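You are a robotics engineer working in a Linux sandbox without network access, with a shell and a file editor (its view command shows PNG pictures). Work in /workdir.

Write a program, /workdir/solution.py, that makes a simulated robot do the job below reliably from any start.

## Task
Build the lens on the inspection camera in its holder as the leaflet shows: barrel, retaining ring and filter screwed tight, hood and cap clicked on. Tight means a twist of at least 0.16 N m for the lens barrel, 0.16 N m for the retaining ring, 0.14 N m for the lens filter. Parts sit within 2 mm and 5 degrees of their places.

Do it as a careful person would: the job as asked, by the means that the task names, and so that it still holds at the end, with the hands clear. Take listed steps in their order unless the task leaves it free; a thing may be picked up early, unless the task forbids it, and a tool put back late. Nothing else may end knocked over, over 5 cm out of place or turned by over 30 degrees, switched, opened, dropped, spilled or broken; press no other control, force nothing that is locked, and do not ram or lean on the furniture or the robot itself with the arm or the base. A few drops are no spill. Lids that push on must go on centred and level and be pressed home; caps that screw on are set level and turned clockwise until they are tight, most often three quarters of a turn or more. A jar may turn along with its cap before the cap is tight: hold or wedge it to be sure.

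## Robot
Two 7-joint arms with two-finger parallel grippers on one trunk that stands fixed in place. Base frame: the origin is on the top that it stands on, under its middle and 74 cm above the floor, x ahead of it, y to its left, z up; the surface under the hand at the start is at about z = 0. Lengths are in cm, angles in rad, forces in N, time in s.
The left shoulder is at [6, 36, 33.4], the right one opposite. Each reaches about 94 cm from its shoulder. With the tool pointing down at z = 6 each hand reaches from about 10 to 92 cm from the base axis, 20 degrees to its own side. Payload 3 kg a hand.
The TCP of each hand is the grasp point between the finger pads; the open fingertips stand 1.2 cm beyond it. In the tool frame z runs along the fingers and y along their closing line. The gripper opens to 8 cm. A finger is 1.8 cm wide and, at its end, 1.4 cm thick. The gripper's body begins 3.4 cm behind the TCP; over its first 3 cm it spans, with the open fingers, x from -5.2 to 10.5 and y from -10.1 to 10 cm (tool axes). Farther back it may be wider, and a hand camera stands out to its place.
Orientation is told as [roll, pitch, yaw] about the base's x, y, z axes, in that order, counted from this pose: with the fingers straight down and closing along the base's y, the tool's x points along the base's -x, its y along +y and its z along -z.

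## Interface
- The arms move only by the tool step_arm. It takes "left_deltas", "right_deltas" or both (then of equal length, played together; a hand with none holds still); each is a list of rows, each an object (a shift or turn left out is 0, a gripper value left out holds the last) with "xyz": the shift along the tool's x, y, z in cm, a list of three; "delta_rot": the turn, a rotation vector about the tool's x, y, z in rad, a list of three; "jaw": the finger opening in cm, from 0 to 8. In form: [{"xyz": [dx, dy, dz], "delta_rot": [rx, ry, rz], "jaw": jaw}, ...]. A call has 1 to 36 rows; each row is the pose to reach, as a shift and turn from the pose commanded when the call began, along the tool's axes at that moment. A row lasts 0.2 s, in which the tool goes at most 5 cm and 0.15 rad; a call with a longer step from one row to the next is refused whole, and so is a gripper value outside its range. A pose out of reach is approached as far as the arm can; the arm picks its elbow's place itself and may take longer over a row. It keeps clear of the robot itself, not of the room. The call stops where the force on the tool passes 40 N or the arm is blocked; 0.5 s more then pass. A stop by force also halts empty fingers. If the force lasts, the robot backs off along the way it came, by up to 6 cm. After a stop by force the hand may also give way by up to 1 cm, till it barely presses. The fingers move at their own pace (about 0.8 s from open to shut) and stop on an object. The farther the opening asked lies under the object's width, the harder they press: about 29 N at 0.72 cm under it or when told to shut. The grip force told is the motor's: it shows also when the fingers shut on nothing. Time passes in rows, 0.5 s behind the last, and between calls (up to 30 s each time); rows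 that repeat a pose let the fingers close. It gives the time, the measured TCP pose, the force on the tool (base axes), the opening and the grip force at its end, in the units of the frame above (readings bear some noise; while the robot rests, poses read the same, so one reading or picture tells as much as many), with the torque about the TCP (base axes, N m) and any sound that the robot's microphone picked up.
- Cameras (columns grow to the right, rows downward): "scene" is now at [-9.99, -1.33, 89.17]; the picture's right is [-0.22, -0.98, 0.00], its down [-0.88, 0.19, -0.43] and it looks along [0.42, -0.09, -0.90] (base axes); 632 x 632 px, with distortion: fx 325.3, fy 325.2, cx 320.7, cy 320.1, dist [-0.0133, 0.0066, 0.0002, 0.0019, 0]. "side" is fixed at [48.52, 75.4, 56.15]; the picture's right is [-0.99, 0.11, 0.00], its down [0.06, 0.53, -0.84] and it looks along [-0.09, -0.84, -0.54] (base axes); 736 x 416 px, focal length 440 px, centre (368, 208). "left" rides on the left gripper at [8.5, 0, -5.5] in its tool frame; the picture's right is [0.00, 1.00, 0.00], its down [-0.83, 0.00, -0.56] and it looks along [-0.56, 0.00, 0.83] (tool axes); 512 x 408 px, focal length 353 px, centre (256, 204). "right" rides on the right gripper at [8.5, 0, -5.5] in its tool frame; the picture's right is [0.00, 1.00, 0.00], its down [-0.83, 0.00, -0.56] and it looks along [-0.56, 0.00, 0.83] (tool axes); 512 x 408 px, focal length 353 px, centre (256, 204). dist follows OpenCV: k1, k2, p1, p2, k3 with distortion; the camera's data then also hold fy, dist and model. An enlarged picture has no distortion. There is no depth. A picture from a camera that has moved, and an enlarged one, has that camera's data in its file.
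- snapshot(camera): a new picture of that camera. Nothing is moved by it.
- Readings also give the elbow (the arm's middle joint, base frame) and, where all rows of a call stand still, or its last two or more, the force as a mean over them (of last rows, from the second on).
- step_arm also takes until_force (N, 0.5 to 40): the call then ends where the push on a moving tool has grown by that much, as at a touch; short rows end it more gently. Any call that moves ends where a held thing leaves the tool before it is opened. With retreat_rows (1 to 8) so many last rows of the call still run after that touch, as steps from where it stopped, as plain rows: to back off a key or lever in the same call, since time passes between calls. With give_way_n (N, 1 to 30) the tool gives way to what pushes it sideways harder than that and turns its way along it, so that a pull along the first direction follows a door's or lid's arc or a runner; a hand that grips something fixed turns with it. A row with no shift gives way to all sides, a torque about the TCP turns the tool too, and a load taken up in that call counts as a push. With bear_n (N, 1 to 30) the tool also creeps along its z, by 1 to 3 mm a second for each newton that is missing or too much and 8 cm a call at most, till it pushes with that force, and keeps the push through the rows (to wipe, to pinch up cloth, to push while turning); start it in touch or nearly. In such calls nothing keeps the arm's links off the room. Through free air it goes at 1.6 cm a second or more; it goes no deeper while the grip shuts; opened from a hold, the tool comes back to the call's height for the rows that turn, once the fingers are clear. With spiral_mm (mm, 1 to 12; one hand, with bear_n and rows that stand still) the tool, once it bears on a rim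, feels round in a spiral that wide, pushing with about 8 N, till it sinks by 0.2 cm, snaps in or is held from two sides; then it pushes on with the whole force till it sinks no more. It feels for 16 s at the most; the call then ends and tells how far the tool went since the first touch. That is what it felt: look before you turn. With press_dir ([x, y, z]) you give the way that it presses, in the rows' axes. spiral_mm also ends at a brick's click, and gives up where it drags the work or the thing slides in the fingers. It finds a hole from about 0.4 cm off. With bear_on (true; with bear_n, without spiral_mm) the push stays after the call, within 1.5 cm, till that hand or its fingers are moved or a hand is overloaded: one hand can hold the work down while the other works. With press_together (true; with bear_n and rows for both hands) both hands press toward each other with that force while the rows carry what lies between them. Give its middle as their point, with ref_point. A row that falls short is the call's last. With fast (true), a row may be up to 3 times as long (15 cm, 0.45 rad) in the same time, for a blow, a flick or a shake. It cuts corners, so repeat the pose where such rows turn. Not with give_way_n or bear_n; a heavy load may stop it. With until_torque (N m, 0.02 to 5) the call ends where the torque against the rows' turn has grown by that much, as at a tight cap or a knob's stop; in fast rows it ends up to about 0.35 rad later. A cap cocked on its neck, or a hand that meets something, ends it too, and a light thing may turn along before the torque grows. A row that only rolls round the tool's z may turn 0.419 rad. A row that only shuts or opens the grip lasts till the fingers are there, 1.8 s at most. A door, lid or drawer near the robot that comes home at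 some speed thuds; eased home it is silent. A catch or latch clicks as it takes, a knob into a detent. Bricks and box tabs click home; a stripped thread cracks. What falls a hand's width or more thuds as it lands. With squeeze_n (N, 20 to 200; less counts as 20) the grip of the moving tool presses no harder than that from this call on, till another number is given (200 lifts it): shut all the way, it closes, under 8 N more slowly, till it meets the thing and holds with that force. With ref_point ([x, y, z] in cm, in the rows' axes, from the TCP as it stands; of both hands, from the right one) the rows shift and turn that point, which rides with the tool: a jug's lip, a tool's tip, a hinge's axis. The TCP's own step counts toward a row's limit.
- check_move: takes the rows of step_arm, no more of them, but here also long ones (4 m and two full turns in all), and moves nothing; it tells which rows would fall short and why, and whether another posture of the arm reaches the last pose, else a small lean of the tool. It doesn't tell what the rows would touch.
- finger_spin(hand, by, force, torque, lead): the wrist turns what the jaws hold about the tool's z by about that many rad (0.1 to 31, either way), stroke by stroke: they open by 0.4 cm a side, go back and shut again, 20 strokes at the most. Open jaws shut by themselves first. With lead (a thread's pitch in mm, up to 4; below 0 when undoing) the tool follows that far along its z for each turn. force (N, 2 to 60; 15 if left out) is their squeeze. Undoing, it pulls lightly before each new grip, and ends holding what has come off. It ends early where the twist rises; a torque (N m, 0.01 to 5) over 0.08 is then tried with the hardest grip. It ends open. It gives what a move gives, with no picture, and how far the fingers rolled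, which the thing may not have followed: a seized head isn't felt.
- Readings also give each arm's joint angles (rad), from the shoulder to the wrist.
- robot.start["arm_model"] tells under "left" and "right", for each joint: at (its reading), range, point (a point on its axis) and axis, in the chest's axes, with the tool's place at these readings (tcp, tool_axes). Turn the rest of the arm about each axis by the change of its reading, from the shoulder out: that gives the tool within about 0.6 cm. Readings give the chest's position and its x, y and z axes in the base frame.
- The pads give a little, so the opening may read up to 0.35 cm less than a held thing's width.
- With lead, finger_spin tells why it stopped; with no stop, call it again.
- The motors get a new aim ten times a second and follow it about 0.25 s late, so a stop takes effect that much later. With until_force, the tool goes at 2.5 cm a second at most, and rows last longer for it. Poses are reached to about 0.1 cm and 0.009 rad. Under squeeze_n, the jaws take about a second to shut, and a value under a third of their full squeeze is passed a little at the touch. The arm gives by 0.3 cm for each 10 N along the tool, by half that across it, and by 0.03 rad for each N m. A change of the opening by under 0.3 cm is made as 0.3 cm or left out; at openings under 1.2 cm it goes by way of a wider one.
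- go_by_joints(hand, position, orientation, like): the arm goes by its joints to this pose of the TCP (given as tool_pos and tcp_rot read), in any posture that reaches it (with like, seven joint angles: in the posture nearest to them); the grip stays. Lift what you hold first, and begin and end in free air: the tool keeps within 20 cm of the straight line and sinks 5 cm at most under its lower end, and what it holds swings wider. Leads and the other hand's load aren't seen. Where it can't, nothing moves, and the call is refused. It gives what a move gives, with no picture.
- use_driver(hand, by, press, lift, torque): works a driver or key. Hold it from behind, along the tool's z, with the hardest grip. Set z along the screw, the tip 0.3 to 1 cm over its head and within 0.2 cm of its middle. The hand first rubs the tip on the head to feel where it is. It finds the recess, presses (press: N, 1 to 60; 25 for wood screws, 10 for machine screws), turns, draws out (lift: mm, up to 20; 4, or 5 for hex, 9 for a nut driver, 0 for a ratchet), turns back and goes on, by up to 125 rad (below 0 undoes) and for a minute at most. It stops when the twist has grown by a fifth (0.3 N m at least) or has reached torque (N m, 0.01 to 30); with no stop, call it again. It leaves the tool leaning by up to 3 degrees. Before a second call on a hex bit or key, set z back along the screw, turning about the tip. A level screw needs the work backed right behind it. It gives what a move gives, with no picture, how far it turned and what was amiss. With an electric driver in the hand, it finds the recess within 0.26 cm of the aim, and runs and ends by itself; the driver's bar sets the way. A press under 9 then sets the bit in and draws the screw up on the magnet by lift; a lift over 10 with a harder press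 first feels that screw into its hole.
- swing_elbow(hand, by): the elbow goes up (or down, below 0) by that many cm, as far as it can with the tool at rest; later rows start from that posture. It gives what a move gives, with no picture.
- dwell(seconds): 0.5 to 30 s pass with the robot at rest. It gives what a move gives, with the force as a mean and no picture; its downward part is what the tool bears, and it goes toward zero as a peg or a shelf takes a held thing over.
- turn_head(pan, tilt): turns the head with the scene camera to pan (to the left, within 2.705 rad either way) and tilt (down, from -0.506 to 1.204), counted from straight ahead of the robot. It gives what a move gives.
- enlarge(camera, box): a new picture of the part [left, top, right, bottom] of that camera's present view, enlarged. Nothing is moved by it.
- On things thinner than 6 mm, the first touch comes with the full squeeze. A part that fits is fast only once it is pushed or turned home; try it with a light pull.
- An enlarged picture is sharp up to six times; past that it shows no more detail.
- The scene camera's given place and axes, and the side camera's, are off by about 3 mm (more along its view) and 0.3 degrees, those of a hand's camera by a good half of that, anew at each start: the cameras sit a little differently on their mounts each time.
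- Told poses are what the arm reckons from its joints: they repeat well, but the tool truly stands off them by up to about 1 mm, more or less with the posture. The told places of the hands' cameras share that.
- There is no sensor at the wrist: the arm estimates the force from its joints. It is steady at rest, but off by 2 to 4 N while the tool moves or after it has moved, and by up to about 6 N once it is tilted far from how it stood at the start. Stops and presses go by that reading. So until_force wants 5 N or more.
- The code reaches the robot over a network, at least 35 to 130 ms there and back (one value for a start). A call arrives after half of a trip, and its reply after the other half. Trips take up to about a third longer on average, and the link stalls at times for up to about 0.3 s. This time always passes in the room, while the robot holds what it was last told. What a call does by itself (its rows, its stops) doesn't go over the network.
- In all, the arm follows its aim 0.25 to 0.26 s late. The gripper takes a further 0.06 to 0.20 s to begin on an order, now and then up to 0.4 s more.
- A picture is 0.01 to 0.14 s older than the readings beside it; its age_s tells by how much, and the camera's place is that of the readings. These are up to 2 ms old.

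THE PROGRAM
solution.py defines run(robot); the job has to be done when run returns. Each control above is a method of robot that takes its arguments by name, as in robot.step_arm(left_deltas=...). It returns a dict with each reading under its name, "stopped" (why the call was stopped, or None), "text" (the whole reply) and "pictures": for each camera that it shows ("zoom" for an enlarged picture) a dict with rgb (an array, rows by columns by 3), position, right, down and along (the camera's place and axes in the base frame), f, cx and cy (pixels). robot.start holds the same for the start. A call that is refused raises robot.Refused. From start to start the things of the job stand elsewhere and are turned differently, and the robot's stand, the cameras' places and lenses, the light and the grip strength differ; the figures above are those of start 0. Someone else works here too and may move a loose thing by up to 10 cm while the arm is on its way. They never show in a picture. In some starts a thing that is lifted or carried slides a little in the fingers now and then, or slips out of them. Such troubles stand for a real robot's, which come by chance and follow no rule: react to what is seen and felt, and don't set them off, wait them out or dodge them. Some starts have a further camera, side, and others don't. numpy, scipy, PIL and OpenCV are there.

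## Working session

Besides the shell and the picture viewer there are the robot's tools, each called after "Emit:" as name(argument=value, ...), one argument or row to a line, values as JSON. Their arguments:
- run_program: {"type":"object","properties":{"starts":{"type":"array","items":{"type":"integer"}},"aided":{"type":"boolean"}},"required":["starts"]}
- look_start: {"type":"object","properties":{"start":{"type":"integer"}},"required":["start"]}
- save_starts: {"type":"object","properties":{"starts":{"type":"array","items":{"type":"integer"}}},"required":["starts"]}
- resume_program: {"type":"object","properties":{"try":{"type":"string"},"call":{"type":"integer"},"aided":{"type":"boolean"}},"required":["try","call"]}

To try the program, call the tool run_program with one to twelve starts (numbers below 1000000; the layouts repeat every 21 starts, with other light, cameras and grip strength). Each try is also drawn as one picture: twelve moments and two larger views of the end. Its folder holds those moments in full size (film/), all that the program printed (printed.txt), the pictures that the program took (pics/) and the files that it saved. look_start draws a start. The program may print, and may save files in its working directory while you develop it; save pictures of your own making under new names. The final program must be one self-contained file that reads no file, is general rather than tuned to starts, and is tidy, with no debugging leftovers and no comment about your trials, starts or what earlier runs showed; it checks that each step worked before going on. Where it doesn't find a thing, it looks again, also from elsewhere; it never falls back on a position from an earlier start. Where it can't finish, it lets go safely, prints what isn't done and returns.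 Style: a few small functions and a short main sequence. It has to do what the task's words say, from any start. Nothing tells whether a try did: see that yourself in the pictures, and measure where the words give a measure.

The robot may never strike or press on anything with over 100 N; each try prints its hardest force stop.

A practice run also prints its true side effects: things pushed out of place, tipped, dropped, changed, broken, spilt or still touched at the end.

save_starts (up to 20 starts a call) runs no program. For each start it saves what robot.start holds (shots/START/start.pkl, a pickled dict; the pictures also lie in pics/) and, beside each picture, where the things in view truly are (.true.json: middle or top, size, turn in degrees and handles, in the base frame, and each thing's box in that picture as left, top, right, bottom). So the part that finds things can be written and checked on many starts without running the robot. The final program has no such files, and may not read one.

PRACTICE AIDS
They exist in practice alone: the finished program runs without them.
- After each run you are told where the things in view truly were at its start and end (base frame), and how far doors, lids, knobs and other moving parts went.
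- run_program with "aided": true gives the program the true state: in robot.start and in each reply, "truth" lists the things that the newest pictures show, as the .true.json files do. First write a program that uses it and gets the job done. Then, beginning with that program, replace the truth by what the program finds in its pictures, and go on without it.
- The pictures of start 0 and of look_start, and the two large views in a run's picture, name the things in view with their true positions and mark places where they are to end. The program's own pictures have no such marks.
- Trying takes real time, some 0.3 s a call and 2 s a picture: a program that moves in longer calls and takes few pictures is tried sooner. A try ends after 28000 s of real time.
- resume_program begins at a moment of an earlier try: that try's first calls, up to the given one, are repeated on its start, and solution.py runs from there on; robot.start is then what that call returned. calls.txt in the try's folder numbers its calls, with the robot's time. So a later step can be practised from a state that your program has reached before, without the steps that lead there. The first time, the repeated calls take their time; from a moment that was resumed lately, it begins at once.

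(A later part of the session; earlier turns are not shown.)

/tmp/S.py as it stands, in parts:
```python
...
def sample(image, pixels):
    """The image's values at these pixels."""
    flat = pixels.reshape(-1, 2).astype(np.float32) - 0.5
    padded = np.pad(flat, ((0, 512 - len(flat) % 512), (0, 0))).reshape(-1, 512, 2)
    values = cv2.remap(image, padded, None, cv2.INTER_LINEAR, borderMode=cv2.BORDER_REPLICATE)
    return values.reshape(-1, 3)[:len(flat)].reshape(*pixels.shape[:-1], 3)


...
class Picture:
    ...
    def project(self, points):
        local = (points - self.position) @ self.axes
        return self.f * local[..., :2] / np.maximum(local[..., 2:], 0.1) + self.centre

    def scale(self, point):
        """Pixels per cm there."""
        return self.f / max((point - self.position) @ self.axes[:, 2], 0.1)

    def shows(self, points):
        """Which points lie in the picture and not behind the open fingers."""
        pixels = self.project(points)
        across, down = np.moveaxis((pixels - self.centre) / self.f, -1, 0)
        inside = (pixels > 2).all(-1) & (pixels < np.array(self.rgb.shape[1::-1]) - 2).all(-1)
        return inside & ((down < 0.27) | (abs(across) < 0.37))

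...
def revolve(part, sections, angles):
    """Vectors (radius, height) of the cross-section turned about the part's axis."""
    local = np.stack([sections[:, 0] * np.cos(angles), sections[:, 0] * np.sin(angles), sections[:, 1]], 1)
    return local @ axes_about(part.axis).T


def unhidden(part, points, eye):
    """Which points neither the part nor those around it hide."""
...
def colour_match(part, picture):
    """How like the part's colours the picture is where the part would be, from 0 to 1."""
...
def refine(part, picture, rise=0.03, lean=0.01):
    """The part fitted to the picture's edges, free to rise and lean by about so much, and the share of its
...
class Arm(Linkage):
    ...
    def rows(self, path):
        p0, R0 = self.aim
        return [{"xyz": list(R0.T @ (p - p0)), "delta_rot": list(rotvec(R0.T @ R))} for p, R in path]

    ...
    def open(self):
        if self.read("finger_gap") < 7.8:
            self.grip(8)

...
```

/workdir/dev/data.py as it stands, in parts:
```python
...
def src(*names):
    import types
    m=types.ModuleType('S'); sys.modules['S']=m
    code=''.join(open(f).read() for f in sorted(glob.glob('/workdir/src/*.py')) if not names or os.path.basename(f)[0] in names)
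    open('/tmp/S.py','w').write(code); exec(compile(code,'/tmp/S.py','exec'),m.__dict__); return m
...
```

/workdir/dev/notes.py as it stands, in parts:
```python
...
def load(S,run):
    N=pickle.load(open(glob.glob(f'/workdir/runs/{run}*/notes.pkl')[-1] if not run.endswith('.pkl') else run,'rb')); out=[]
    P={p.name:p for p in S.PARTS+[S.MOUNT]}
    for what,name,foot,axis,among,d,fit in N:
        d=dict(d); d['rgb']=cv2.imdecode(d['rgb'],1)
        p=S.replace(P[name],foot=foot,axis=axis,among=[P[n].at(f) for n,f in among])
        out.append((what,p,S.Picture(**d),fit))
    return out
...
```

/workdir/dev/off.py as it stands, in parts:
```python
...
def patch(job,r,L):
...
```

```bash
cd /workdir; cat dev/notes.py; cat dev/data.py; sed -n 17,75p runs/045_start33/log.txt | cut -c1-250
```

```text
# usage: notes.py run idx... -> out/n.png
from data import *
import cv2
def load(S,run):
    N=pickle.load(open(glob.glob(f'/workdir/runs/{run}*/notes.pkl')[-1] if not run.endswith('.pkl') else run,'rb')); out=[]
    P={p.name:p for p in S.PARTS+[S.MOUNT]}
    for what,name,foot,axis,among,d,fit in N:
        d=dict(d); d['rgb']=cv2.imdecode(d['rgb'],1)
        p=S.replace(P[name],foot=foot,axis=axis,among=[P[n].at(f) for n,f in among])
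        out.append((what,p,S.Picture(**d),fit))
    return out
def draw(S,p,pic,k=1,n=60):
    return dots(pic,S.outline(p,pic.position,n)[0],k=k)
if __name__=='__main__':
    S=src(); N=load(S,sys.argv[1]); sc=float(os.environ.get('SC',1)); cols=int(os.environ.get('COLS',3))
    I=[int(i) for i in sys.argv[2:]] or range(len(N))
    mont([draw(S,N[i][1],N[i][2]) if not os.environ.get('RAW') else dots(N[i][2],[N[i][1].top]) for i in I],cols,'/workdir/out/n.png',sc,[f'{i} {N[i][0]} {N[i][1].name} {N[i][3]:.2f}' for i in I])
import sys,pickle,glob,os,time
sys.path.insert(0,'/workdir/dev'); from mont import mont
import numpy as np
np.set_printoptions(precision=2,suppress=True,linewidth=170)
def src(*names):
    import types
    m=types.ModuleType('S'); sys.modules['S']=m
    code=''.join(open(f).read() for f in sorted(glob.glob('/workdir/src/*.py')) if not names or os.path.basename(f)[0] in names)
    open('/tmp/S.py','w').write(code); exec(compile(code,'/tmp/S.py','exec'),m.__dict__); return m
def surveys(S,pat='*'):
    for f in sorted(glob.glob(f'/workdir/runs/{pat}/D.pkl')):
        D=pickle.load(open(f,'rb'))
        if len(D)!=4: continue
        yield f.split('/')[-2],D[0],[S.Picture(*[w[k] for k in('position','axes','f','centre','rgb')]) for _,w in D[1]]
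def dots(pic,P,im=None,col=(0,255,0),k=1):
    import cv2
    if im is None: im=cv2.resize((255*(pic.rgb[:,:,::-1]/255.)**.7).astype('u1'),None,fx=k,fy=k,interpolation=cv2.INTER_CUBIC)
    for u,v in pic.project(np.array(P))*k:
        if 0<=u<im.shape[1] and 0<=v<im.shape[0]: im[int(v),max(0,int(u)-1):int(u)+1]=col
    return im
take rear lens cell right twist -0.03 z [ 0.  0. -1.] jaw 4.8 awkward 0.0 [33.78 34.27  2.6 ]
  [12] inspect rear lens cell 0.71 [-0.24  0.21  0.  ] [0. 0. 1.] | true [33.6, 34.5] [0.8, 2.2] 0 seen [33.54 34.48] 0.8
  [13] inspect rear lens cell 0.76 [0.03 0.07 0.  ] [0. 0. 1.] | true [33.6, 34.5] [0.8, 2.2] 0 seen [33.57 34.55] 0.8
  down [-0.   -0.01 -0.04]
  gap 3.3 21.1
  [14] held rear lens cell 0.78 [ 0.02 -0.01 -0.02] [-0.42  0.12  0.  ] | free 0.81 [ 0.04 -0.01 -0.03] [-0.54  0.12  0.  ] gap 3.3 | true [33.3, 11.5] [6.7, 8.1] 0 seen [33.23 11.5 ] 6.74
  [15] top camera's mount 0.88 [ 0.01 -0.01 -0.  ]
   ! 214 step_arm stopped in row 7 (right hand): touch
  lowered [0.   0.02 0.06] [ 0.9 -0.5  1.5] gap 3.3
  [16] seat rear lens cell 0.84 [-0.03  0.02  0.02] [0.41 0.3 ] | true [30.8, 7.2] [4.8, 6.2] 0 seen [30.74  7.22] 4.82
STATE 1 call 217 clock 240.4
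take short spacer right twist -0.76 z [-0.2   0.24 -0.95] jaw 4.8 awkward 3.63 [ 9.66 21.18  1.87]
  [17] inspect short spacer 0.59 [-0.18  0.23  0.  ] [0. 0. 1.] | true [9.5, 21.4] [0.0, 1.2] 0 seen [ 9.48 21.41] 0.0
  [18] inspect short spacer 0.51 [ 0. -0.  0.] [0. 0. 1.] | true [9.5, 21.4] [0.0, 1.2] 0 seen [ 9.48 21.41] 0.0
  down [ 0.01 -0.02 -0.01]
  gap 3.28 21.7
  [19] held short spacer 0.45 [-0.03  0.02  0.02] [-0.21  0.16  0.07] | free 0.48 [-0.04  0.02  0.03] [-0.17  0.16  0.05] gap 3.28 | true [9.5, 21.3] [2.5, 3.7] 0 seen [ 9.44 21.32] 2.53
  [20] held short spacer 0.59 [ 0.02 -0.04 -0.02] [-0.34  0.31  0.11] | free 0.62 [ 0.06 -0.04 -0.05] [-0.42  0.32  0.14] gap 3.28 | true [14.1, 19.9] [2.0, 3.2] 0 seen [14.01 19.96] 2.03
put down -0.52 [-0.11  0.29 -0.95] [13.99 19.95  1.86] axis [ 0. -0.  1.] fall 0
  set [ 0.05 -0.01  0.  ]
  refused [14.  20.   9.3] [ 1.43  0.44  0.    2.16 -0.    0.54 -0.32]
  refused [14.  20.   9.3] [ 1.43  0.44  0.    2.16 -0.    0.54 -0.32]
  refused [14.  20.   9.3] [ 1.43  0.44  0.    2.16 -0.    0.54 -0.32]
  refused [14.  20.   9.3] [ 1.43  0.44  0.    2.16  0.    0.54 -0.32]
  refused [14.  20.   9.3] [ 1.43  0.44  0.    2.16 -0.    0.54 -0.32]
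  refused [14.  20.   9.3] [ 1.43  0.44  0.    2.16 -0.    0.54 -0.32]
  refused [14.  20.   9.3] [ 1.43  0.44  0.    2.16  0.    0.54 -0.32]
  refused [14.  20.   9.3] [ 1.43  0.44  0.    2.16 -0.    0.54 -0.32]
take short spacer right twist -0.49 z [-0.06  0.16 -0.98] jaw 4.8 awkward 3.35 [14.   20.    1.79]
  [21] inspect short spacer 0.58 [ 0.05 -0.1   0.  ] [0. 0. 1.] | true [14.1, 19.9] [0.0, 1.2] 0 seen [14.05 19.9 ] 0.0
  [22] inspect short spacer 0.49 [-0.03  0.09  0.  ] [0. 0. 1.] | true [14.1, 19.9] [0.0, 1.2] 0 seen [14.02 19.99] 0.0
  down [ 0.07 -0.01  0.03]
  gap 3.28 26.3
  [23] held short spacer 0.59 [ 0.05 -0.01 -0.05] [-0.14 -0.15  0.03] | free 0.59 [ 0.05 -0.01 -0.05] [-0.14 -0.15  0.03] gap 3.25 | true [14.0, 19.9] [2.5, 3.7] 0 seen [13.99 19.91] 2.51
  [24] held short spacer 0.58 [ 0.01 -0.01  0.02] [-0.58  0.07  0.1 ] | free 0.63 [-0.02 -0.01  0.04] [-0.45  0.1   0.08] gap 3.25 | true [14.0, 20.1] [2.0, 3.2] 0 seen [14.02 20.  ] 2.02
put down -0.52 [-0.06  0.16 -0.99] [13.98 20.02  1.8 ] axis [0. 0. 1.] fall 0
   ! 292 step_arm stopped in row 8 (right hand): touch
  set [-0.01  0.03 -0.03]
  refused [14.  20.   9.3] [ 1.43  0.44  0.    2.16 -0.    0.54 -0.49]
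  refused [14.  20.   9.3] [ 1.43  0.44  0.    2.16 -0.    0.54 -0.49]
  refused [14.  20.   9.3] [ 1.43  0.44  0.    2.16  0.    0.54 -0.49]
  refused [14.  20.   9.3] [ 1.43  0.44  0.    2.16 -0.    0.54 -0.49]
  refused [14.  20.   9.3] [ 1.43  0.44  0.    2.16 -0.    0.54 -0.49]
  refused [14.  20.   9.3] [ 1.43  0.44  0.    2.16  0.    0.54 -0.49]
  refused [14.  20.   9.3] [ 1.43  0.44  0.    2.16 -0.    0.54 -0.49]
take short spacer right twist -0.49 z [-0.06  0.16 -0.98] jaw 4.8 awkward 3.35 [14.   20.    1.79]
  [25] inspect short spacer 0.55 [-0.01 -0.08  0.  ] [0. 0. 1.] | true [14.0, 20.0] [0.0, 1.2] 0 seen [13.99 19.92] 0.0
  [26] inspect short spacer 0.51 [-0.03  0.05  0.  ] [0. 0. 1.] | true [14.0, 20.0] [0.0, 1.2] 0 seen [13.96 19.97] 0.0
  down [ 0.01 -0.01  0.04]
  gap 3.25 22.3
  [27] held short spacer 0.65 [-0.07  0.06 -0.  ] [ 0.24 -0.64 -0.04] | free 0.65 [-0.07  0.06 -0.  ] [ 0.24 -0.64 -0.04] gap 3.25 | true [13.9, 20.0] [2.5, 3.8] 1 seen [13.87 19.99] 2.56
  [28] held short spacer 0.64 [ 0.03 -0.01  0.01] [-0.33 -0.28  0.06] | free 0.64 [ 0.03 -0.01  0.01] [-0.33 -0.28  0.06] gap 3.25 | true [14.1, 20.0] [2.0, 3.2] 1 seen [14.02 19.96] 1.99
put down -0.52 [-0.07  0.17 -0.98] [14.02 20.    1.77] axis [-0. -0.  1.] fall 0
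  set [0.04 0.03 0.02]
  refused [14.  20.   9.3] [ 1.43  0.44  0.    2.16 -0.    0.54 -0.49]
  refused [14.  20.   9.3] [ 1.43  0.44  0.    2.16 -0.    0.54 -0.49]
  refused [14.  20.   9.3] [ 1.43  0.44  0.    2.16  0.    0.54 -0.49]
  refused [14.  20.   9.3] [ 1.43  0.44  0.    2.16 -0.    0.54 -0.49]
  refused [14.  20.   9.3] [ 1.43  0.44  0.    2.16 -0.    0.54 -0.49]
```

```bash
cd /workdir; SC=0.9 python3 dev/notes.py 045_start35 51 55 56 58 62 63 && cp out/n.png out/n35.png; SC=0.9 python3 dev/notes.py 045_start36 54 55 57 59 61 69 && cp out/n.png out/n36.png
```

```text
(no output)
```

View /workdir/out/n35.png

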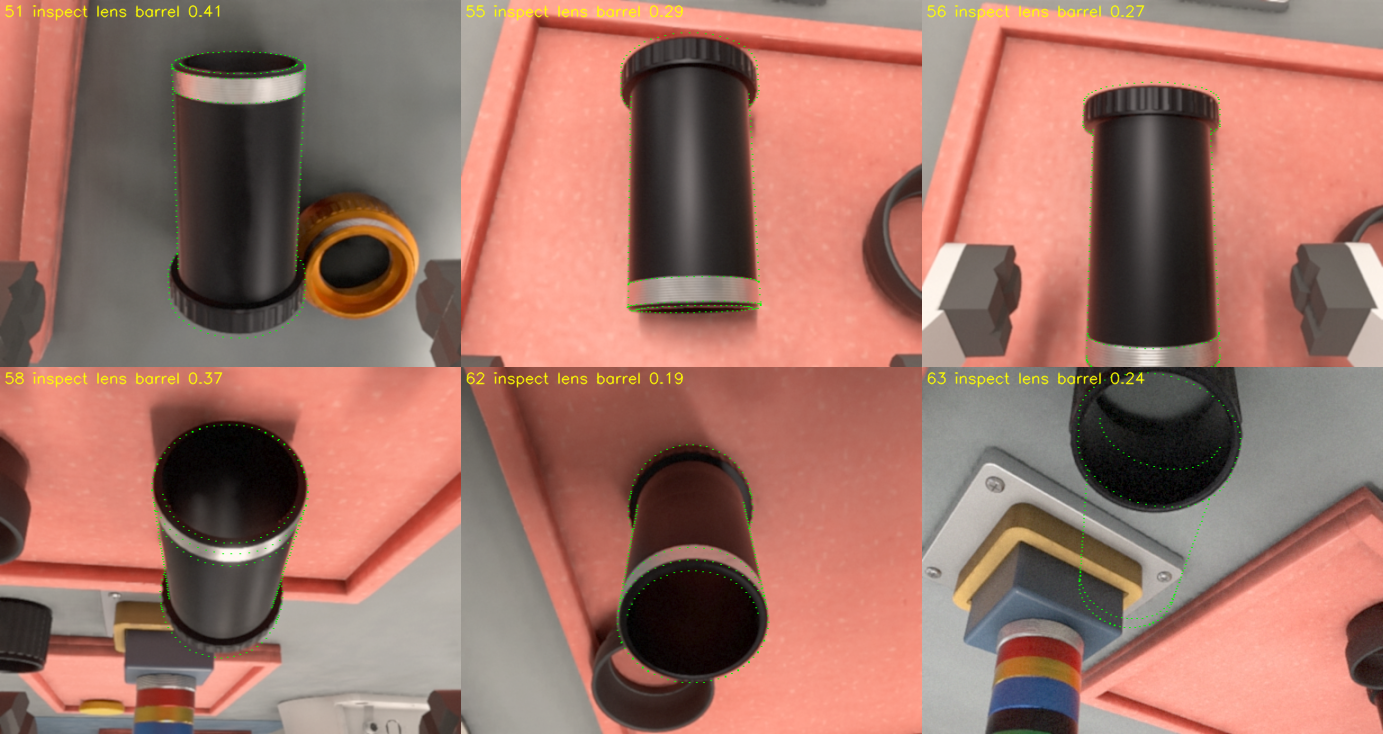

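View /workdir/out/n36.png

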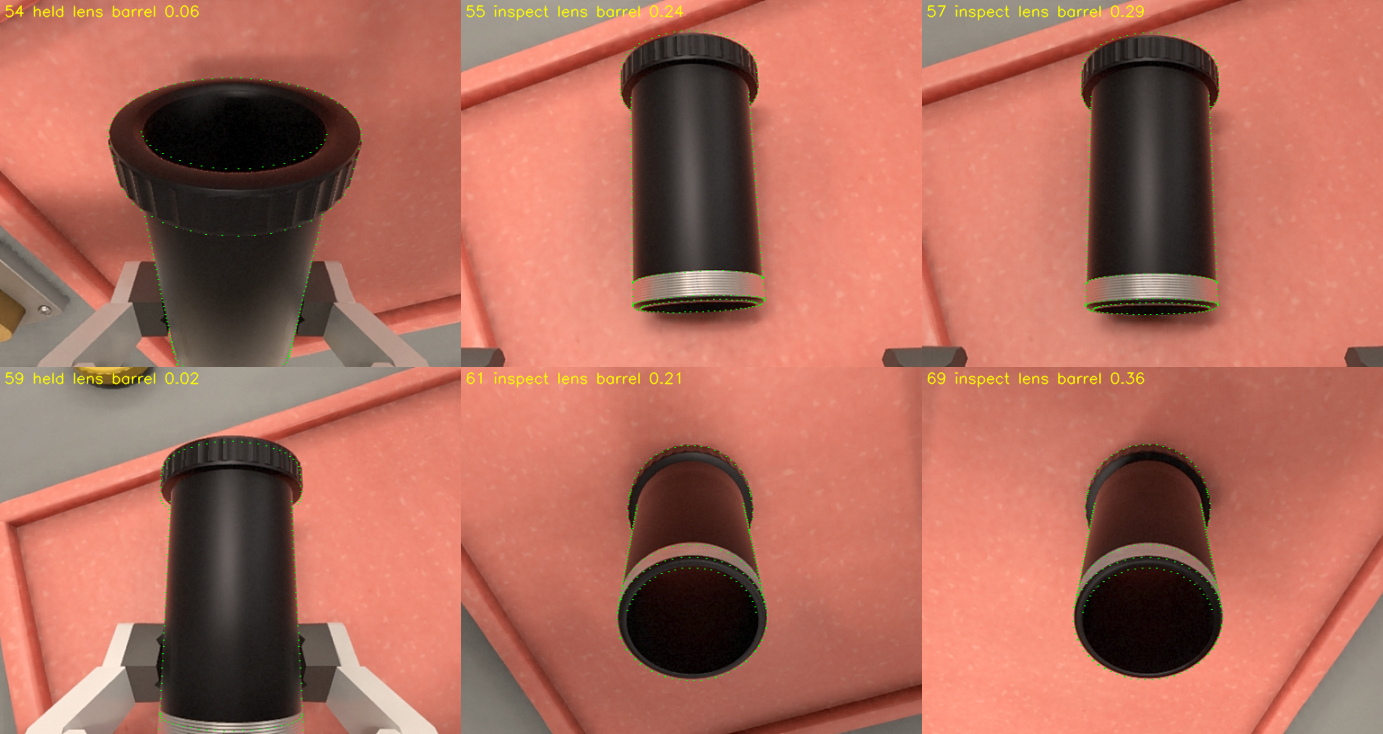

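```bash
cd /workdir/dev; cat > t44.py <<'E'
from notes import *
S=src(); rows=[]
for f in sorted(glob.glob('/workdir/runs/04[0-9]_*/notes.pkl')):
    N=load(S,f)
    for i,(what,p,pic,fit) in enumerate(N):
        if what not in('inspect','seat','top','held'): continue
        q=S.replace(p,patch=None); c=S.colour_match(q,pic); cp=S.colour_match(p,pic)/c if what in('inspect','held') else 1
        g=S.refine(p,pic)[1]
        rows.append((what,p.name,round(float(fit),2),round(float(g),2),round(float(c),2),round(float(cp),2),f.split('/')[-2],i,round(float(p.axis[2]),1)))
pickle.dump(rows,open('/tmp/rows.pkl','wb'))
for what in('inspect','seat','top'):
    R=sorted([r for r in rows if r[0]==what],key=lambda r:r[2]); print(what,len(R))
    for r in R[:45 if what=='inspect' else 22]: print('  ',*r[1:])
E
python3 t44.py
```

```text
inspect 592
   aperture stop 0.0 0.1 0.03 1.0 042_start25 37 0.0
   lens hood 0.0 0.16 0.04 1.0 042_start25 103 1.0
   second lens cell 0.0 0.06 0.03 1.0 045_start33 38 1.0
   lens barrel 0.0 0.14 0.01 0.04 045_start35 57 -0.2
   lens barrel 0.0 0.13 0.02 0.04 045_start35 65 -0.1
   lens barrel 0.0 0.09 0.02 0.05 045_start35 69 1.0
   dust cap 0.01 0.07 0.12 1.0 044_start32 95 1.0
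   long spacer 0.02 0.1 0.2 1.0 041_start23 43 -0.0
   aperture stop 0.04 0.07 0.56 1.0 044_start31 32 1.0
   scale ring 0.06 0.09 1.0 1.0 041_start21 76 0.7
   lens barrel 0.06 0.1 0.98 0.56 045_start36 56 -0.0
   lens barrel 0.08 0.09 0.97 1.0 044_start30 55 -0.0
   lens barrel 0.09 0.12 0.95 0.82 045_start36 62 1.0
   long spacer 0.12 0.12 1.0 1.0 041_start21 42 1.0
   scale ring 0.12 0.11 1.0 1.0 041_start21 77 0.7
   scale ring 0.16 0.17 1.0 1.0 041_start21 81 0.7
   scale ring 0.18 0.19 1.0 1.0 041_start21 78 0.8
   lens barrel 0.19 0.35 1.0 0.41 045_start35 62 1.0
   lens barrel 0.21 0.27 0.98 0.99 045_start35 64 0.1
   lens barrel 0.21 0.75 0.99 0.32 045_start36 61 1.0
   scale ring 0.23 0.18 1.0 1.0 041_start21 79 0.5
   scale ring 0.23 0.27 1.0 1.0 041_start21 80 0.6
   lens barrel 0.24 0.25 0.98 0.99 045_start35 63 -0.0
   lens barrel 0.24 0.5 0.99 0.5 045_start36 55 -0.0
   lens barrel 0.27 0.33 0.99 0.74 045_start35 56 -0.0
   lens barrel 0.29 0.37 0.99 0.78 045_start35 55 -0.0
   lens barrel 0.29 0.51 0.99 0.56 045_start36 57 -0.0
   lens barrel 0.31 0.65 1.0 0.74 041_start23 73 1.0
   lens barrel 0.32 0.42 0.99 0.49 045_start35 59 -0.0
   third lens cell 0.33 0.29 0.98 1.0 040_start0 63 1.0
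   lens barrel 0.33 0.51 0.99 0.66 045_start36 58 -0.0
   lens filter 0.34 0.64 0.5 1.0 042_start26 82 1.0
   lens barrel 0.35 0.73 1.0 0.85 041_start23 74 1.0
   scale ring 0.36 0.72 0.99 1.0 041_start21 74 1.0
   lens barrel 0.36 0.73 0.99 0.53 045_start36 69 1.0
   lens barrel 0.37 0.38 0.98 0.97 045_start35 58 -0.0
   iris ring 0.38 0.34 1.0 1.0 041_start21 62 1.0
   lens barrel 0.4 0.4 1.0 1.0 044_start29 51 -0.0
   third lens cell 0.41 0.43 0.95 1.0 040_start0 55 -1.0
   lens barrel 0.41 0.41 1.0 0.98 045_start35 51 -0.0
   third lens cell 0.42 0.35 0.97 1.0 040_start0 54 -1.0
   lens barrel 0.42 0.43 1.0 0.96 042_start24 55 1.0
   retaining ring 0.43 0.44 1.0 1.0 044_start32 76 1.0
   lens filter 0.43 0.43 0.99 1.0 044_start32 80 1.0
   retaining ring 0.43 0.42 0.99 1.0 045_start36 89 1.0
seat 216
   lens barrel 0.0 0.19 0.02 1.0 044_start29 56 1.0
   lens barrel 0.0 0.16 0.03 1.0 044_start29 58 1.0
   lens barrel 0.02 0.23 0.1 1.0 044_start29 55 1.0
   lens barrel 0.02 0.17 0.12 1.0 044_start29 59 1.0
   lens barrel 0.03 0.23 0.14 1.0 045_start36 67 1.0
   lens barrel 0.04 0.2 0.17 1.0 045_start36 68 1.0
   lens barrel 0.05 0.24 0.22 1.0 045_start36 64 1.0
   lens barrel 0.06 0.21 0.29 1.0 044_start29 54 1.0
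   lens barrel 0.1 0.22 0.44 1.0 044_start29 57 1.0
   lens barrel 0.11 0.22 0.5 1.0 045_start36 63 1.0
   lens barrel 0.15 0.24 0.58 1.0 045_start35 67 1.0
   lens barrel 0.15 0.2 0.72 1.0 045_start36 66 1.0
   iris ring 0.17 0.37 1.0 1.0 041_start21 71 1.0
   lens barrel 0.17 0.27 0.64 1.0 045_start35 66 1.0
   scale ring 0.19 0.76 0.99 1.0 042_start26 67 1.0
   lens barrel 0.19 0.19 0.97 1.0 045_start36 65 1.0
   iris ring 0.2 0.43 0.89 1.0 041_start21 70 1.0
   lens barrel 0.22 0.27 0.8 1.0 045_start35 68 1.0
   iris ring 0.23 0.65 0.92 1.0 041_start21 72 1.0
   scale ring 0.24 0.38 0.99 1.0 042_start26 70 1.0
   scale ring 0.34 0.48 0.96 1.0 042_start26 71 1.0
   scale ring 0.37 0.39 0.99 1.0 042_start24 73 1.0
top 202
   lens barrel 0.38 0.51 0.99 1.0 042_start24 78 1.0
   lens barrel 0.41 0.48 1.0 1.0 042_start24 83 1.0
   lens hood 0.41 0.58 1.0 1.0 044_start32 99 1.0
   lens barrel 0.41 0.71 1.0 1.0 045_start36 87 1.0
   front lens cell 0.43 0.65 0.99 1.0 042_start24 58 1.0
   lens filter 0.44 0.58 0.85 1.0 045_start36 106 1.0
   lens hood 0.45 0.64 0.99 1.0 042_start24 98 1.0
   lens barrel 0.45 0.59 1.0 1.0 044_start30 68 1.0
   lens barrel 0.45 0.49 1.0 1.0 045_start36 92 1.0
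   lens barrel 0.46 0.68 1.0 1.0 042_start25 86 1.0
   lens barrel 0.46 0.66 1.0 1.0 045_start36 77 1.0
   lens barrel 0.47 0.59 1.0 1.0 044_start30 73 1.0
   lens barrel 0.47 0.69 1.0 1.0 044_start30 78 1.0
   aperture stop 0.47 0.56 1.0 1.0 044_start32 39 1.0
   aperture stop 0.48 0.56 1.0 1.0 042_start25 46 1.0
   third lens cell 0.48 0.5 1.0 1.0 042_start26 42 1.0
   lens barrel 0.48 0.7 1.0 1.0 045_start36 82 1.0
   lens barrel 0.49 0.56 1.0 1.0 042_start25 91 1.0
   aperture stop 0.49 0.56 1.0 1.0 044_start30 43 1.0
   lens barrel 0.49 0.73 1.0 1.0 044_start31 127 1.0
   lens barrel 0.5 0.65 1.0 1.0 042_start25 81 1.0
   long spacer 0.5 0.56 1.0 1.0 044_start29 49 1.0
```

```bash
cd /workdir; sed -n 1,16p runs/045_start35/log.txt | cut -c1-260; grep -E '^take|inspect' runs/045_start35/log.txt | head -28 | cut -c1-170; grep -h '^camera' runs/04*/log.txt | cut -c1-90; cd dev; cat > t45.py <<'E'
from notes import *
S=src()
for run,I in (('045_start35',(51,52,55,56,58,59,62)),('045_start36',(51,52,55,57,61,69)),('044_start29',(51,52)),('042_start24',(55,56))):
    N=load(S,run)
    for i in I:
        what,p,pic,fit=N[i]; q,g=S.refine(p,pic,rise=0.3,lean=0.02); q,g=S.refine(q,pic,rise=0.3,lean=0.02)
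        print(run,i,what,p.name,round(fit,2),round(S.refine(p,pic)[1],2),'free',round(g,2),q.middle-p.middle,'cam',(q.middle-p.middle)@pic.axes,round(pic.scale(p.middle)))
E
python3 t45.py
```

```text
located 43 [] []
  [0] mount camera's mount 0.71
  [1] mount camera's mount 0.85
  [2] mount camera's mount 0.66
  [3] mount camera's mount 0.61
  [4] mount camera's mount 0.57
  [5] mount camera's mount 0.57
camera [-0.04  0.02  0.32] [ 2.01 -1.47  4.14] [30.86 -2.85] [ 0.   -0.04  0.2   0.11  0.07  0.03 -0.13  0.01  0.08  0.01 -0.13  0.09  0.06 -0.02 -0.24 -0.07  0.11 -0.44]
  [6] mount camera's mount 0.62
  [7] mount camera's mount 0.77
  [8] mount camera's mount 0.56
  [9] mount camera's mount 0.58
  [10] mount camera's mount 0.54
  [11] mount camera's mount 0.55
camera [-0.15 -0.19  0.11] [-0.8   2.28 -0.59] [30.86 -2.77] [ 0.04  0.05 -0.47 -0.06  0.04 -0.06 -0.13 -0.12 -0.26  0.05  0.02  0.14  0.28  0.08 -0.58 -0.08 -0.1  -0.07]
STATE 0 call 190 clock 207.7
take rear lens cell left twist 0.29 z [ 0.  0. -1.] jaw 4.1 awkward 0.0 [39.16 26.17  2.6 ]
  [12] inspect rear lens cell 0.6 [ 0.11 -0.11  0.  ] [0. 0. 1.] | true [39.2, 26.1] [0.8, 2.2] 0 seen [39.27 26.06] 0.8
  [13] inspect rear lens cell 0.53 [-0.02 -0.    0.  ] [0. 0. 1.] | true [39.2, 26.1] [0.8, 2.2] 0 seen [39.25 26.05] 0.8
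take short spacer left twist 1.05 z [-0.64  0.37 -0.67] jaw 4.8 awkward 4.68 [ 5.93 17.83  1.92]
  [17] inspect short spacer 0.48 [ 0.1  -0.02  0.  ] [0. 0. 1.] | true [5.6, 18.1] [0.0, 1.2] 0 seen [ 5.59 18.07] 0.0
  [18] inspect short spacer 0.57 [ 0.1  -0.09  0.  ] [0. 0. 1.] | true [5.6, 18.1] [0.0, 1.2] 0 seen [ 5.69 17.98] 0.0
take short spacer left twist 0.06 z [ 0.  0. -1.] jaw 4.8 awkward 0.0 [34.  24.   2.6]
  [21] inspect short spacer 0.61 [-0.03  0.08  0.  ] [0. 0. 1.] | true [33.9, 24.1] [0.8, 2.0] 0 seen [33.97 24.08] 0.8
  [22] inspect short spacer 0.57 [ 0.01 -0.02  0.  ] [0. 0. 1.] | true [33.9, 24.1] [0.8, 2.0] 0 seen [33.98 24.05] 0.8
take second lens cell right twist 1.21 z [ 0.  0. -1.] jaw 4.8 awkward 0.0 [25.03 13.97  2.6 ]
  [26] inspect second lens cell 0.54 [ 0.25 -0.04  0.  ] [0. 0. 1.] | true [25.2, 13.9] [0.8, 2.4] 0 seen [25.27 13.93] 0.8
  [27] inspect second lens cell 0.54 [0.03 0.   0.  ] [0. 0. 1.] | true [25.2, 13.9] [0.8, 2.4] 0 seen [25.3  13.93] 0.8
take aperture stop right twist -0.04 z [ 0.  0. -1.] jaw 4.8 awkward 0.0 [17.98 -6.66  1.8 ]
  [31] inspect aperture stop 0.49 [0.02 0.27 0.  ] [0. 0. 1.] | true [17.9, -6.4] [0.0, 1.3] 0 seen [18.   -6.39] 0.0
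  [32] inspect aperture stop 0.51 [-0.02 -0.07  0.  ] [0. 0. 1.] | true [17.9, -6.4] [0.0, 1.3] 0 seen [17.98 -6.47] 0.0
take third lens cell left twist -0.08 z [ 0.  0. -1.] jaw 4.8 awkward 0.0 [26.4  45.38  1.8 ]
  [36] inspect third lens cell 0.75 [-0.03 -0.12  0.  ] [0. 0. 1.] | true [26.3, 45.3] [0.0, 1.4] 0 seen [26.36 45.25] 0.0
  [37] inspect third lens cell 0.6 [0.01 0.   0.  ] [0. 0. 1.] | true [26.3, 45.3] [0.0, 1.4] 0 seen [26.37 45.26] 0.0
take long spacer left twist 0.02 z [ 0.  0. -1.] jaw 4.8 awkward 0.0 [47.36 28.01  1.8 ]
  [41] inspect long spacer 0.64 [-0.13  0.02  0.  ] [0. 0. 1.] | true [47.2, 28.1] [0.0, 1.8] 0 seen [47.23 28.04] 0.0
  [42] inspect long spacer 0.66 [-0.01  0.    0.  ] [0. 0. 1.] | true [47.2, 28.1] [0.0, 1.8] 0 seen [47.22 28.04] 0.0
take front lens cell left twist 0.08 z [ 0.  0. -1.] jaw 4.8 awkward 0.0 [34.24 16.7   2.6 ]
  [46] inspect front lens cell 0.71 [ 0.14 -0.05  0.  ] [0. 0. 1.] | true [34.3, 16.7] [0.8, 2.4] 0 seen [34.38 16.65] 0.8
  [47] inspect front lens cell 0.72 [ 0.03 -0.01  0.  ] [0. 0. 1.] | true [34.3, 16.7] [0.8, 2.4] 0 seen [34.41 16.64] 0.8
take lens barrel right twist -0.82 z [ 0.05 -0.25 -0.97] jaw 6.18 awkward 5.97 [ 16.18 -21.54   2.15]
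  [51] inspect lens barrel 0.41 [-0.23 -0.04  0.  ] [ 0.2  -0.98 -0.04] | true [15.5, -19.6] [-0.9, 5.2] 92 seen [ 15.51 -19.52] 2.43
  [52] inspect lens barrel 0.49 [ 0.01 -0.02 -0.  ] [ 0.2  -0.98 -0.04] | true [15.5, -19.6] [-0.9, 5.2] 92 seen [ 15.52 -19.54] 2.43
take lens barrel right twist 2.03 z [-0.1   0.78 -0.62] jaw 6.18 awkward 1.63 [ 30.26 -20.08   2.95]
camera [-0.02  0.21  0.08] [-0.08  2.15 -2.81] [ 30.86 -12.79] [ 0.01  0.   -0.18 -0.1   0
camera [ 0.07 -0.08 -0.19] [ 0.37 -1.99  0.79] [ 30.8  -12.76] [-0.03  0.   -0.18  0.06 -0
camera [-0.02  0.04  0.26] [ 1.64  0.72 -0.21] [ 30.75 -12.76] [ 0.01 -0.04 -0.26 -0.02 -0
camera [-0.05  0.02 -0.16] [2.34 1.48 2.76] [ 30.75 -12.84] [ 0.05 -0.04 -0.06  0.03  0.02
camera [ 0.1   0.12 -0.1 ] [-2.91  1.11 -3.2 ] [30.77  7.22] [-0.01  0.05 -0.39 -0.07 -0.0
camera [ 0.07 -0.12 -0.01] [0.45 0.75 0.38] [30.76  7.21] [ 0.01  0.01 -0.4   0.   -0.02 -
camera [-0.1  -0.09 -0.02] [ 0.01 -0.54  0.53] [30.84  7.19] [ 0.    0.01 -0.34  0.01 -0.0
camera [ 0.05 -0.12 -0.26] [-7.57 -2.78 -0.17] [30.79  7.19] [-0.05  0.08  0.74  0.04 -0.1
camera [ 0.1  -0.04 -0.13] [ 3.02 -4.63 -2.53] [30.77 -2.85] [-0.1  -0.04 -0.37  0.01  0.0
camera [ 0.04  0.03 -0.47] [ 0.71  0.49 -1.07] [30.79 -2.84] [-0.01 -0.04 -0.08 -0.03 -0.0
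camera [ 0.16  0.06 -0.25] [1.26 1.18 2.2 ] [25.81  7.23] [ 0.04 -0.03 -0.23  0.04  0.   -
camera [ 0.08 -0.1   0.02] [0.24 1.34 0.57] [25.79  7.2 ] [ 0.02  0.01 -0.58 -0.   -0.05 -
camera [ 0.04 -0.13  0.04] [-0.94 -0.68 -1.82] [30.77  7.25] [-0.03  0.02 -0.16 -0.02 -0.0
camera [-0.07  0.04 -0.21] [-0.16  0.87 -0.63] [30.76  7.17] [ 0.01 -0.01 -0.37 -0.04 -0.0
camera [ 0.29 -0.03 -0.  ] [-0.7   1.88  1.23] [ 30.65 -12.79] [ 0.03  0.01 -0.06  0.01 -0
camera [ 0.1  -0.01 -0.11] [ 1.33 -0.92 -0.23] [ 30.76 -12.82] [-0.02 -0.02 -0.4   0.02  0
camera [-0.12  0.1   0.25] [3.   3.09 0.72] [30.76  7.15] [ 0.06 -0.04 -0.21 -0.03  0.06 -
camera [-0.08 -0.02 -0.19] [ 0.89  1.56 -0.46] [30.85  7.19] [ 0.03 -0.   -0.52 -0.04  0.0
camera [-0.01  0.17 -0.1 ] [-0.2   0.96 -0.45] [30.83 -2.81] [ 0.01 -0.03  0.2  -0.03 -0.0
camera [-0.05 -0.08 -0.05] [ 1.03  0.68 -1.82] [30.75 -2.81] [ 0.   -0.01 -0.31 -0.06 -0.0
camera [-0.06 -0.21  0.08] [-0.36 -0.32  0.13] [30.76 -2.76] [-0.    0.07 -0.8   0.    0.1
camera [ 0.1   0.02 -0.14] [-0.26 -4.13  0.84] [30.78 -2.84] [-0.05 -0.02 -0.13  0.08 -0.1
camera [ 0.16 -0.1   0.02] [1.72 4.4  0.79] [30.79  7.24] [ 0.06 -0.02 -0.28 -0.02 -0.   -
camera [ 0.04  0.06 -0.13] [ 0.63  2.49 -0.68] [30.77  7.19] [ 0.03 -0.02 -0.24 -0.05 -0.0
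camera [ 0.03  0.18 -0.03] [-5.34  1.29  1.37] [30.75  7.28] [ 0.03  0.04  0.04  0.02 -0.1
camera [0.15 0.12 0.14] [-2.74  4.79 -1.95] [30.79  7.18] [ 0.03  0.07 -0.63 -0.09  0.03 -
camera [-0.04  0.02  0.32] [ 2.01 -1.47  4.14] [30.86 -2.85] [ 0.   -0.04  0.2   0.11  0.0
camera [-0.15 -0.19  0.11] [-0.8   2.28 -0.59] [30.86 -2.77] [ 0.04  0.05 -0.47 -0.06  0.0
camera [-0.08  0.2  -0.62] [-2.56  1.37  0.86] [ 30.84 -12.77] [ 0.04  0.01  0.15 -0.01 -0
camera [ 0.05 -0.07  0.07] [-0.73  1.3   4.35] [ 30.79 -12.75] [ 0.05  0.06 -0.64  0.06  0
045_start35 51 inspect lens barrel 0.41 0.41 free 0.5 [-0.06  0.05 -0.25] cam [ 0.05 -0.03  0.26] 33
045_start35 52 inspect lens barrel 0.49 0.5 free 0.5 [-0.    0.   -0.01] cam [ 0.   -0.    0.01] 33
045_start35 55 inspect lens barrel 0.29 0.37 free 0.51 [-0.05  0.03 -0.27] cam [-0.05  0.05  0.26] 33
045_start35 56 inspect lens barrel 0.27 0.33 free 0.6 [-0.04 -0.04 -0.27] cam [-0.04  0.11  0.25] 33
045_start35 58 inspect lens barrel 0.37 0.38 free 0.55 [-0.02  0.12 -0.23] cam [ 0.   -0.15  0.21] 33
045_start35 59 inspect lens barrel 0.32 0.42 free 0.55 [ 0.01  0.04 -0.16] cam [-0.02 -0.13  0.1 ] 33
045_start35 62 inspect lens barrel 0.19 0.35 free 0.6 [ 0.02  0.08 -0.23] cam [-0.01 -0.06  0.24] 33
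045_start36 51 inspect lens barrel 0.5 0.56 free 0.66 [-0.01 -0.04 -0.15] cam [ 0.   -0.05  0.14] 33
045_start36 52 inspect lens barrel 0.52 0.58 free 0.63 [-0.   -0.02 -0.14] cam [ 0.   -0.06  0.12] 33
045_start36 55 inspect lens barrel 0.24 0.5 free 0.65 [-0.02 -0.01 -0.16] cam [-0.01  0.03  0.15] 33
045_start36 57 inspect lens barrel 0.29 0.51 free 0.63 [-0.02 -0.01 -0.15] cam [-0.01  0.03  0.14] 33
045_start36 61 inspect lens barrel 0.21 0.75 free 0.76 [ 0.    0.01 -0.11] cam [ 0.   -0.05  0.09] 33
045_start36 69 inspect lens barrel 0.36 0.73 free 0.74 [ 0.   -0.01 -0.09] cam [-0.   -0.04  0.08] 33
044_start29 51 inspect lens barrel 0.4 0.4 free 0.4 [-0.    0.01 -0.08] cam [ 0.   -0.05  0.06] 33
044_start29 52 inspect lens barrel 0.48 0.47 free 0.47 [-0.    0.   -0.03] cam [ 0.   -0.02  0.02] 33
042_start24 55 inspect lens barrel 0.42 0.43 free 0.63 [ 0.04  0.08 -0.24] cam [ 0.02 -0.06  0.25] 33
042_start24 56 inspect lens barrel 0.58 0.58 free 0.65 [ 0.01  0.02 -0.17] cam [ 0.   -0.08  0.16] 33
```

```bash
cd /workdir/dev; cat > t46.py <<'E'
from notes import *
S=src(); rows=pickle.load(open('/tmp/rows.pkl','rb'))
cache={}
for r in rows:
    if r[1]=='lens barrel' and r[0] in('inspect','held') and r[5]<0.9 and r[3]>0.3 or r[0]=='inspect' and r[4]<0.85 and r[3]>0.3:
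        N=cache.get(r[6]) or cache.setdefault(r[6],load(S,r[6])); what,p,pic,fit=N[r[7]]
        if p.patch:
            a=np.arange(16)*np.pi/8; pts=p.foot+S.revolve(p,np.tile(p.patch[:2],(16,1)),a); pts=pts[S.unhidden(p,pts,pic.position)&pic.shows(pts)]
            print(r,S.sample(pic.rgb,pic.project(pts)).tolist())
        else: print(r)
E
python3 t46.py | cut -c1-260
```

```text
('inspect', 'lens barrel', 0.31, 0.65, 1.0, 0.74, '041_start23', 73, 1.0) [[144, 127, 104], [144, 135, 116], [144, 135, 124], [164, 125, 102], [146, 108, 101], [143, 93, 89], [146, 93, 86]]
('inspect', 'lens barrel', 0.35, 0.73, 1.0, 0.85, '041_start23', 74, 1.0) [[135, 119, 107], [152, 142, 116], [148, 136, 124], [144, 114, 105], [142, 111, 106], [150, 119, 115], [155, 110, 104]]
('inspect', 'lens filter', 0.34, 0.64, 0.5, 1.0, '042_start26', 82, 1.0)
('inspect', 'lens filter', 0.47, 0.69, 0.72, 1.0, '042_start26', 83, 1.0)
('inspect', 'lens barrel', 0.45, 0.81, 1.0, 0.58, '042_start27', 59, 1.0) [[154, 97, 90], [134, 98, 96], [122, 89, 87], [144, 92, 87], [116, 76, 71], [134, 82, 75], [115, 95, 92]]
('inspect', 'lens barrel', 0.73, 0.81, 1.0, 0.87, '042_start27', 60, 1.0) [[138, 104, 97], [118, 97, 99], [112, 93, 90], [127, 98, 95], [111, 82, 76], [108, 87, 83], [121, 105, 96]]
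('held', 'lens barrel', 0.56, 0.62, 1.0, 0.89, '044_start31', 67, 1.0) [[51, 49, 47], [66, 63, 59], [121, 102, 95], [128, 101, 97], [105, 99, 96], [84, 84, 79], [34, 33, 32]]
('inspect', 'lens barrel', 0.58, 0.7, 1.0, 0.65, '044_start32', 51, -0.0) [[170, 164, 161], [199, 187, 184], [198, 119, 109], [215, 111, 98], [137, 65, 56], [186, 97, 87], [155, 111, 101], [152, 141, 133]]
('inspect', 'lens barrel', 0.65, 0.76, 1.0, 0.62, '044_start32', 52, -0.0) [[235, 227, 220], [170, 159, 157], [161, 100, 90], [174, 88, 77], [126, 61, 52], [147, 75, 66], [147, 103, 95], [116, 106, 100]]
('inspect', 'lens barrel', 0.49, 0.72, 1.0, 0.69, '044_start32', 55, 1.0) [[150, 99, 92], [201, 117, 103], [187, 126, 119], [147, 120, 116], [154, 116, 110], [153, 118, 111], [151, 123, 116]]
('inspect', 'lens barrel', 0.69, 0.81, 1.0, 0.85, '045_start34', 59, 1.0) [[145, 110, 109], [143, 109, 109], [169, 120, 122], [163, 122, 124], [153, 119, 122], [134, 121, 127], [157, 128, 132]]
('inspect', 'lens barrel', 0.29, 0.37, 0.99, 0.78, '045_start35', 55, -0.0) [[217, 110, 92], [148, 93, 80], [120, 105, 95], [144, 133, 126], [152, 140, 132], [153, 105, 96], [206, 98, 83]]
('inspect', 'lens barrel', 0.27, 0.33, 0.99, 0.74, '045_start35', 56, -0.0) [[146, 69, 57], [135, 82, 69], [108, 95, 86], [224, 214, 204], [134, 117, 108], [150, 98, 88], [161, 79, 68]]
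('inspect', 'lens barrel', 0.32, 0.42, 0.99, 0.49, '045_start35', 59, -0.0) [[192, 105, 88], [134, 120, 107], [53, 48, 44], [53, 47, 41], [89, 83, 78], [78, 69, 63], [224, 113, 95]]
('inspect', 'lens barrel', 0.19, 0.35, 1.0, 0.41, '045_start35', 62, 1.0) [[153, 93, 84], [156, 102, 92], [158, 96, 84], [149, 94, 84], [109, 88, 81], [100, 95, 89], [100, 70, 62]]
('held', 'lens barrel', 0.38, 0.5, 0.97, 0.78, '045_start36', 53, -0.0) [[117, 82, 71], [119, 104, 92]]
('held', 'lens barrel', 0.06, 0.51, 0.96, 0.13, '045_start36', 54, -0.0) [[167, 106, 88], [146, 77, 66]]
('inspect', 'lens barrel', 0.24, 0.5, 0.99, 0.5, '045_start36', 55, -0.0) [[192, 89, 73], [159, 90, 76], [125, 105, 92], [167, 146, 133], [109, 94, 81], [142, 86, 70], [185, 85, 68]]
('inspect', 'lens barrel', 0.29, 0.51, 0.99, 0.56, '045_start36', 57, -0.0) [[170, 78, 64], [144, 81, 68], [105, 89, 78], [150, 133, 121], [96, 83, 71], [127, 75, 62], [168, 79, 63]]
('inspect', 'lens barrel', 0.33, 0.51, 0.99, 0.66, '045_start36', 58, -0.0) [[148, 67, 54], [149, 82, 69], [123, 104, 91], [184, 166, 153], [129, 114, 102], [140, 98, 86], [153, 73, 60]]
('held', 'lens barrel', 0.02, 0.38, 0.99, 0.06, '045_start36', 59, -0.0) [[175, 88, 73]]
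('inspect', 'lens barrel', 0.21, 0.75, 0.99, 0.32, '045_start36', 61, 1.0) [[121, 79, 70], [103, 81, 72], [129, 89, 74], [151, 92, 77], [143, 79, 66], [137, 92, 78], [132, 100, 87]]
('inspect', 'lens barrel', 0.36, 0.73, 0.99, 0.53, '045_start36', 69, 1.0) [[118, 88, 77], [128, 80, 71], [126, 84, 75], [117, 85, 76], [126, 94, 84], [123, 95, 86], [154, 91, 78]]
('inspect', 'lens barrel', 0.47, 0.77, 0.99, 0.66, '045_start36', 70, 1.0) [[115, 93, 82], [114, 80, 70], [117, 81, 74], [113, 82, 73], [125, 101, 90], [111, 92, 82], [144, 89, 76]]
('held', 'lens barrel', 0.43, 0.56, 0.99, 0.78, '045_start36', 71, 1.0) [[65, 58, 52], [98, 83, 75], [121, 91, 79], [95, 81, 70], [117, 88, 76], [111, 94, 81], [69, 61, 55]]
```

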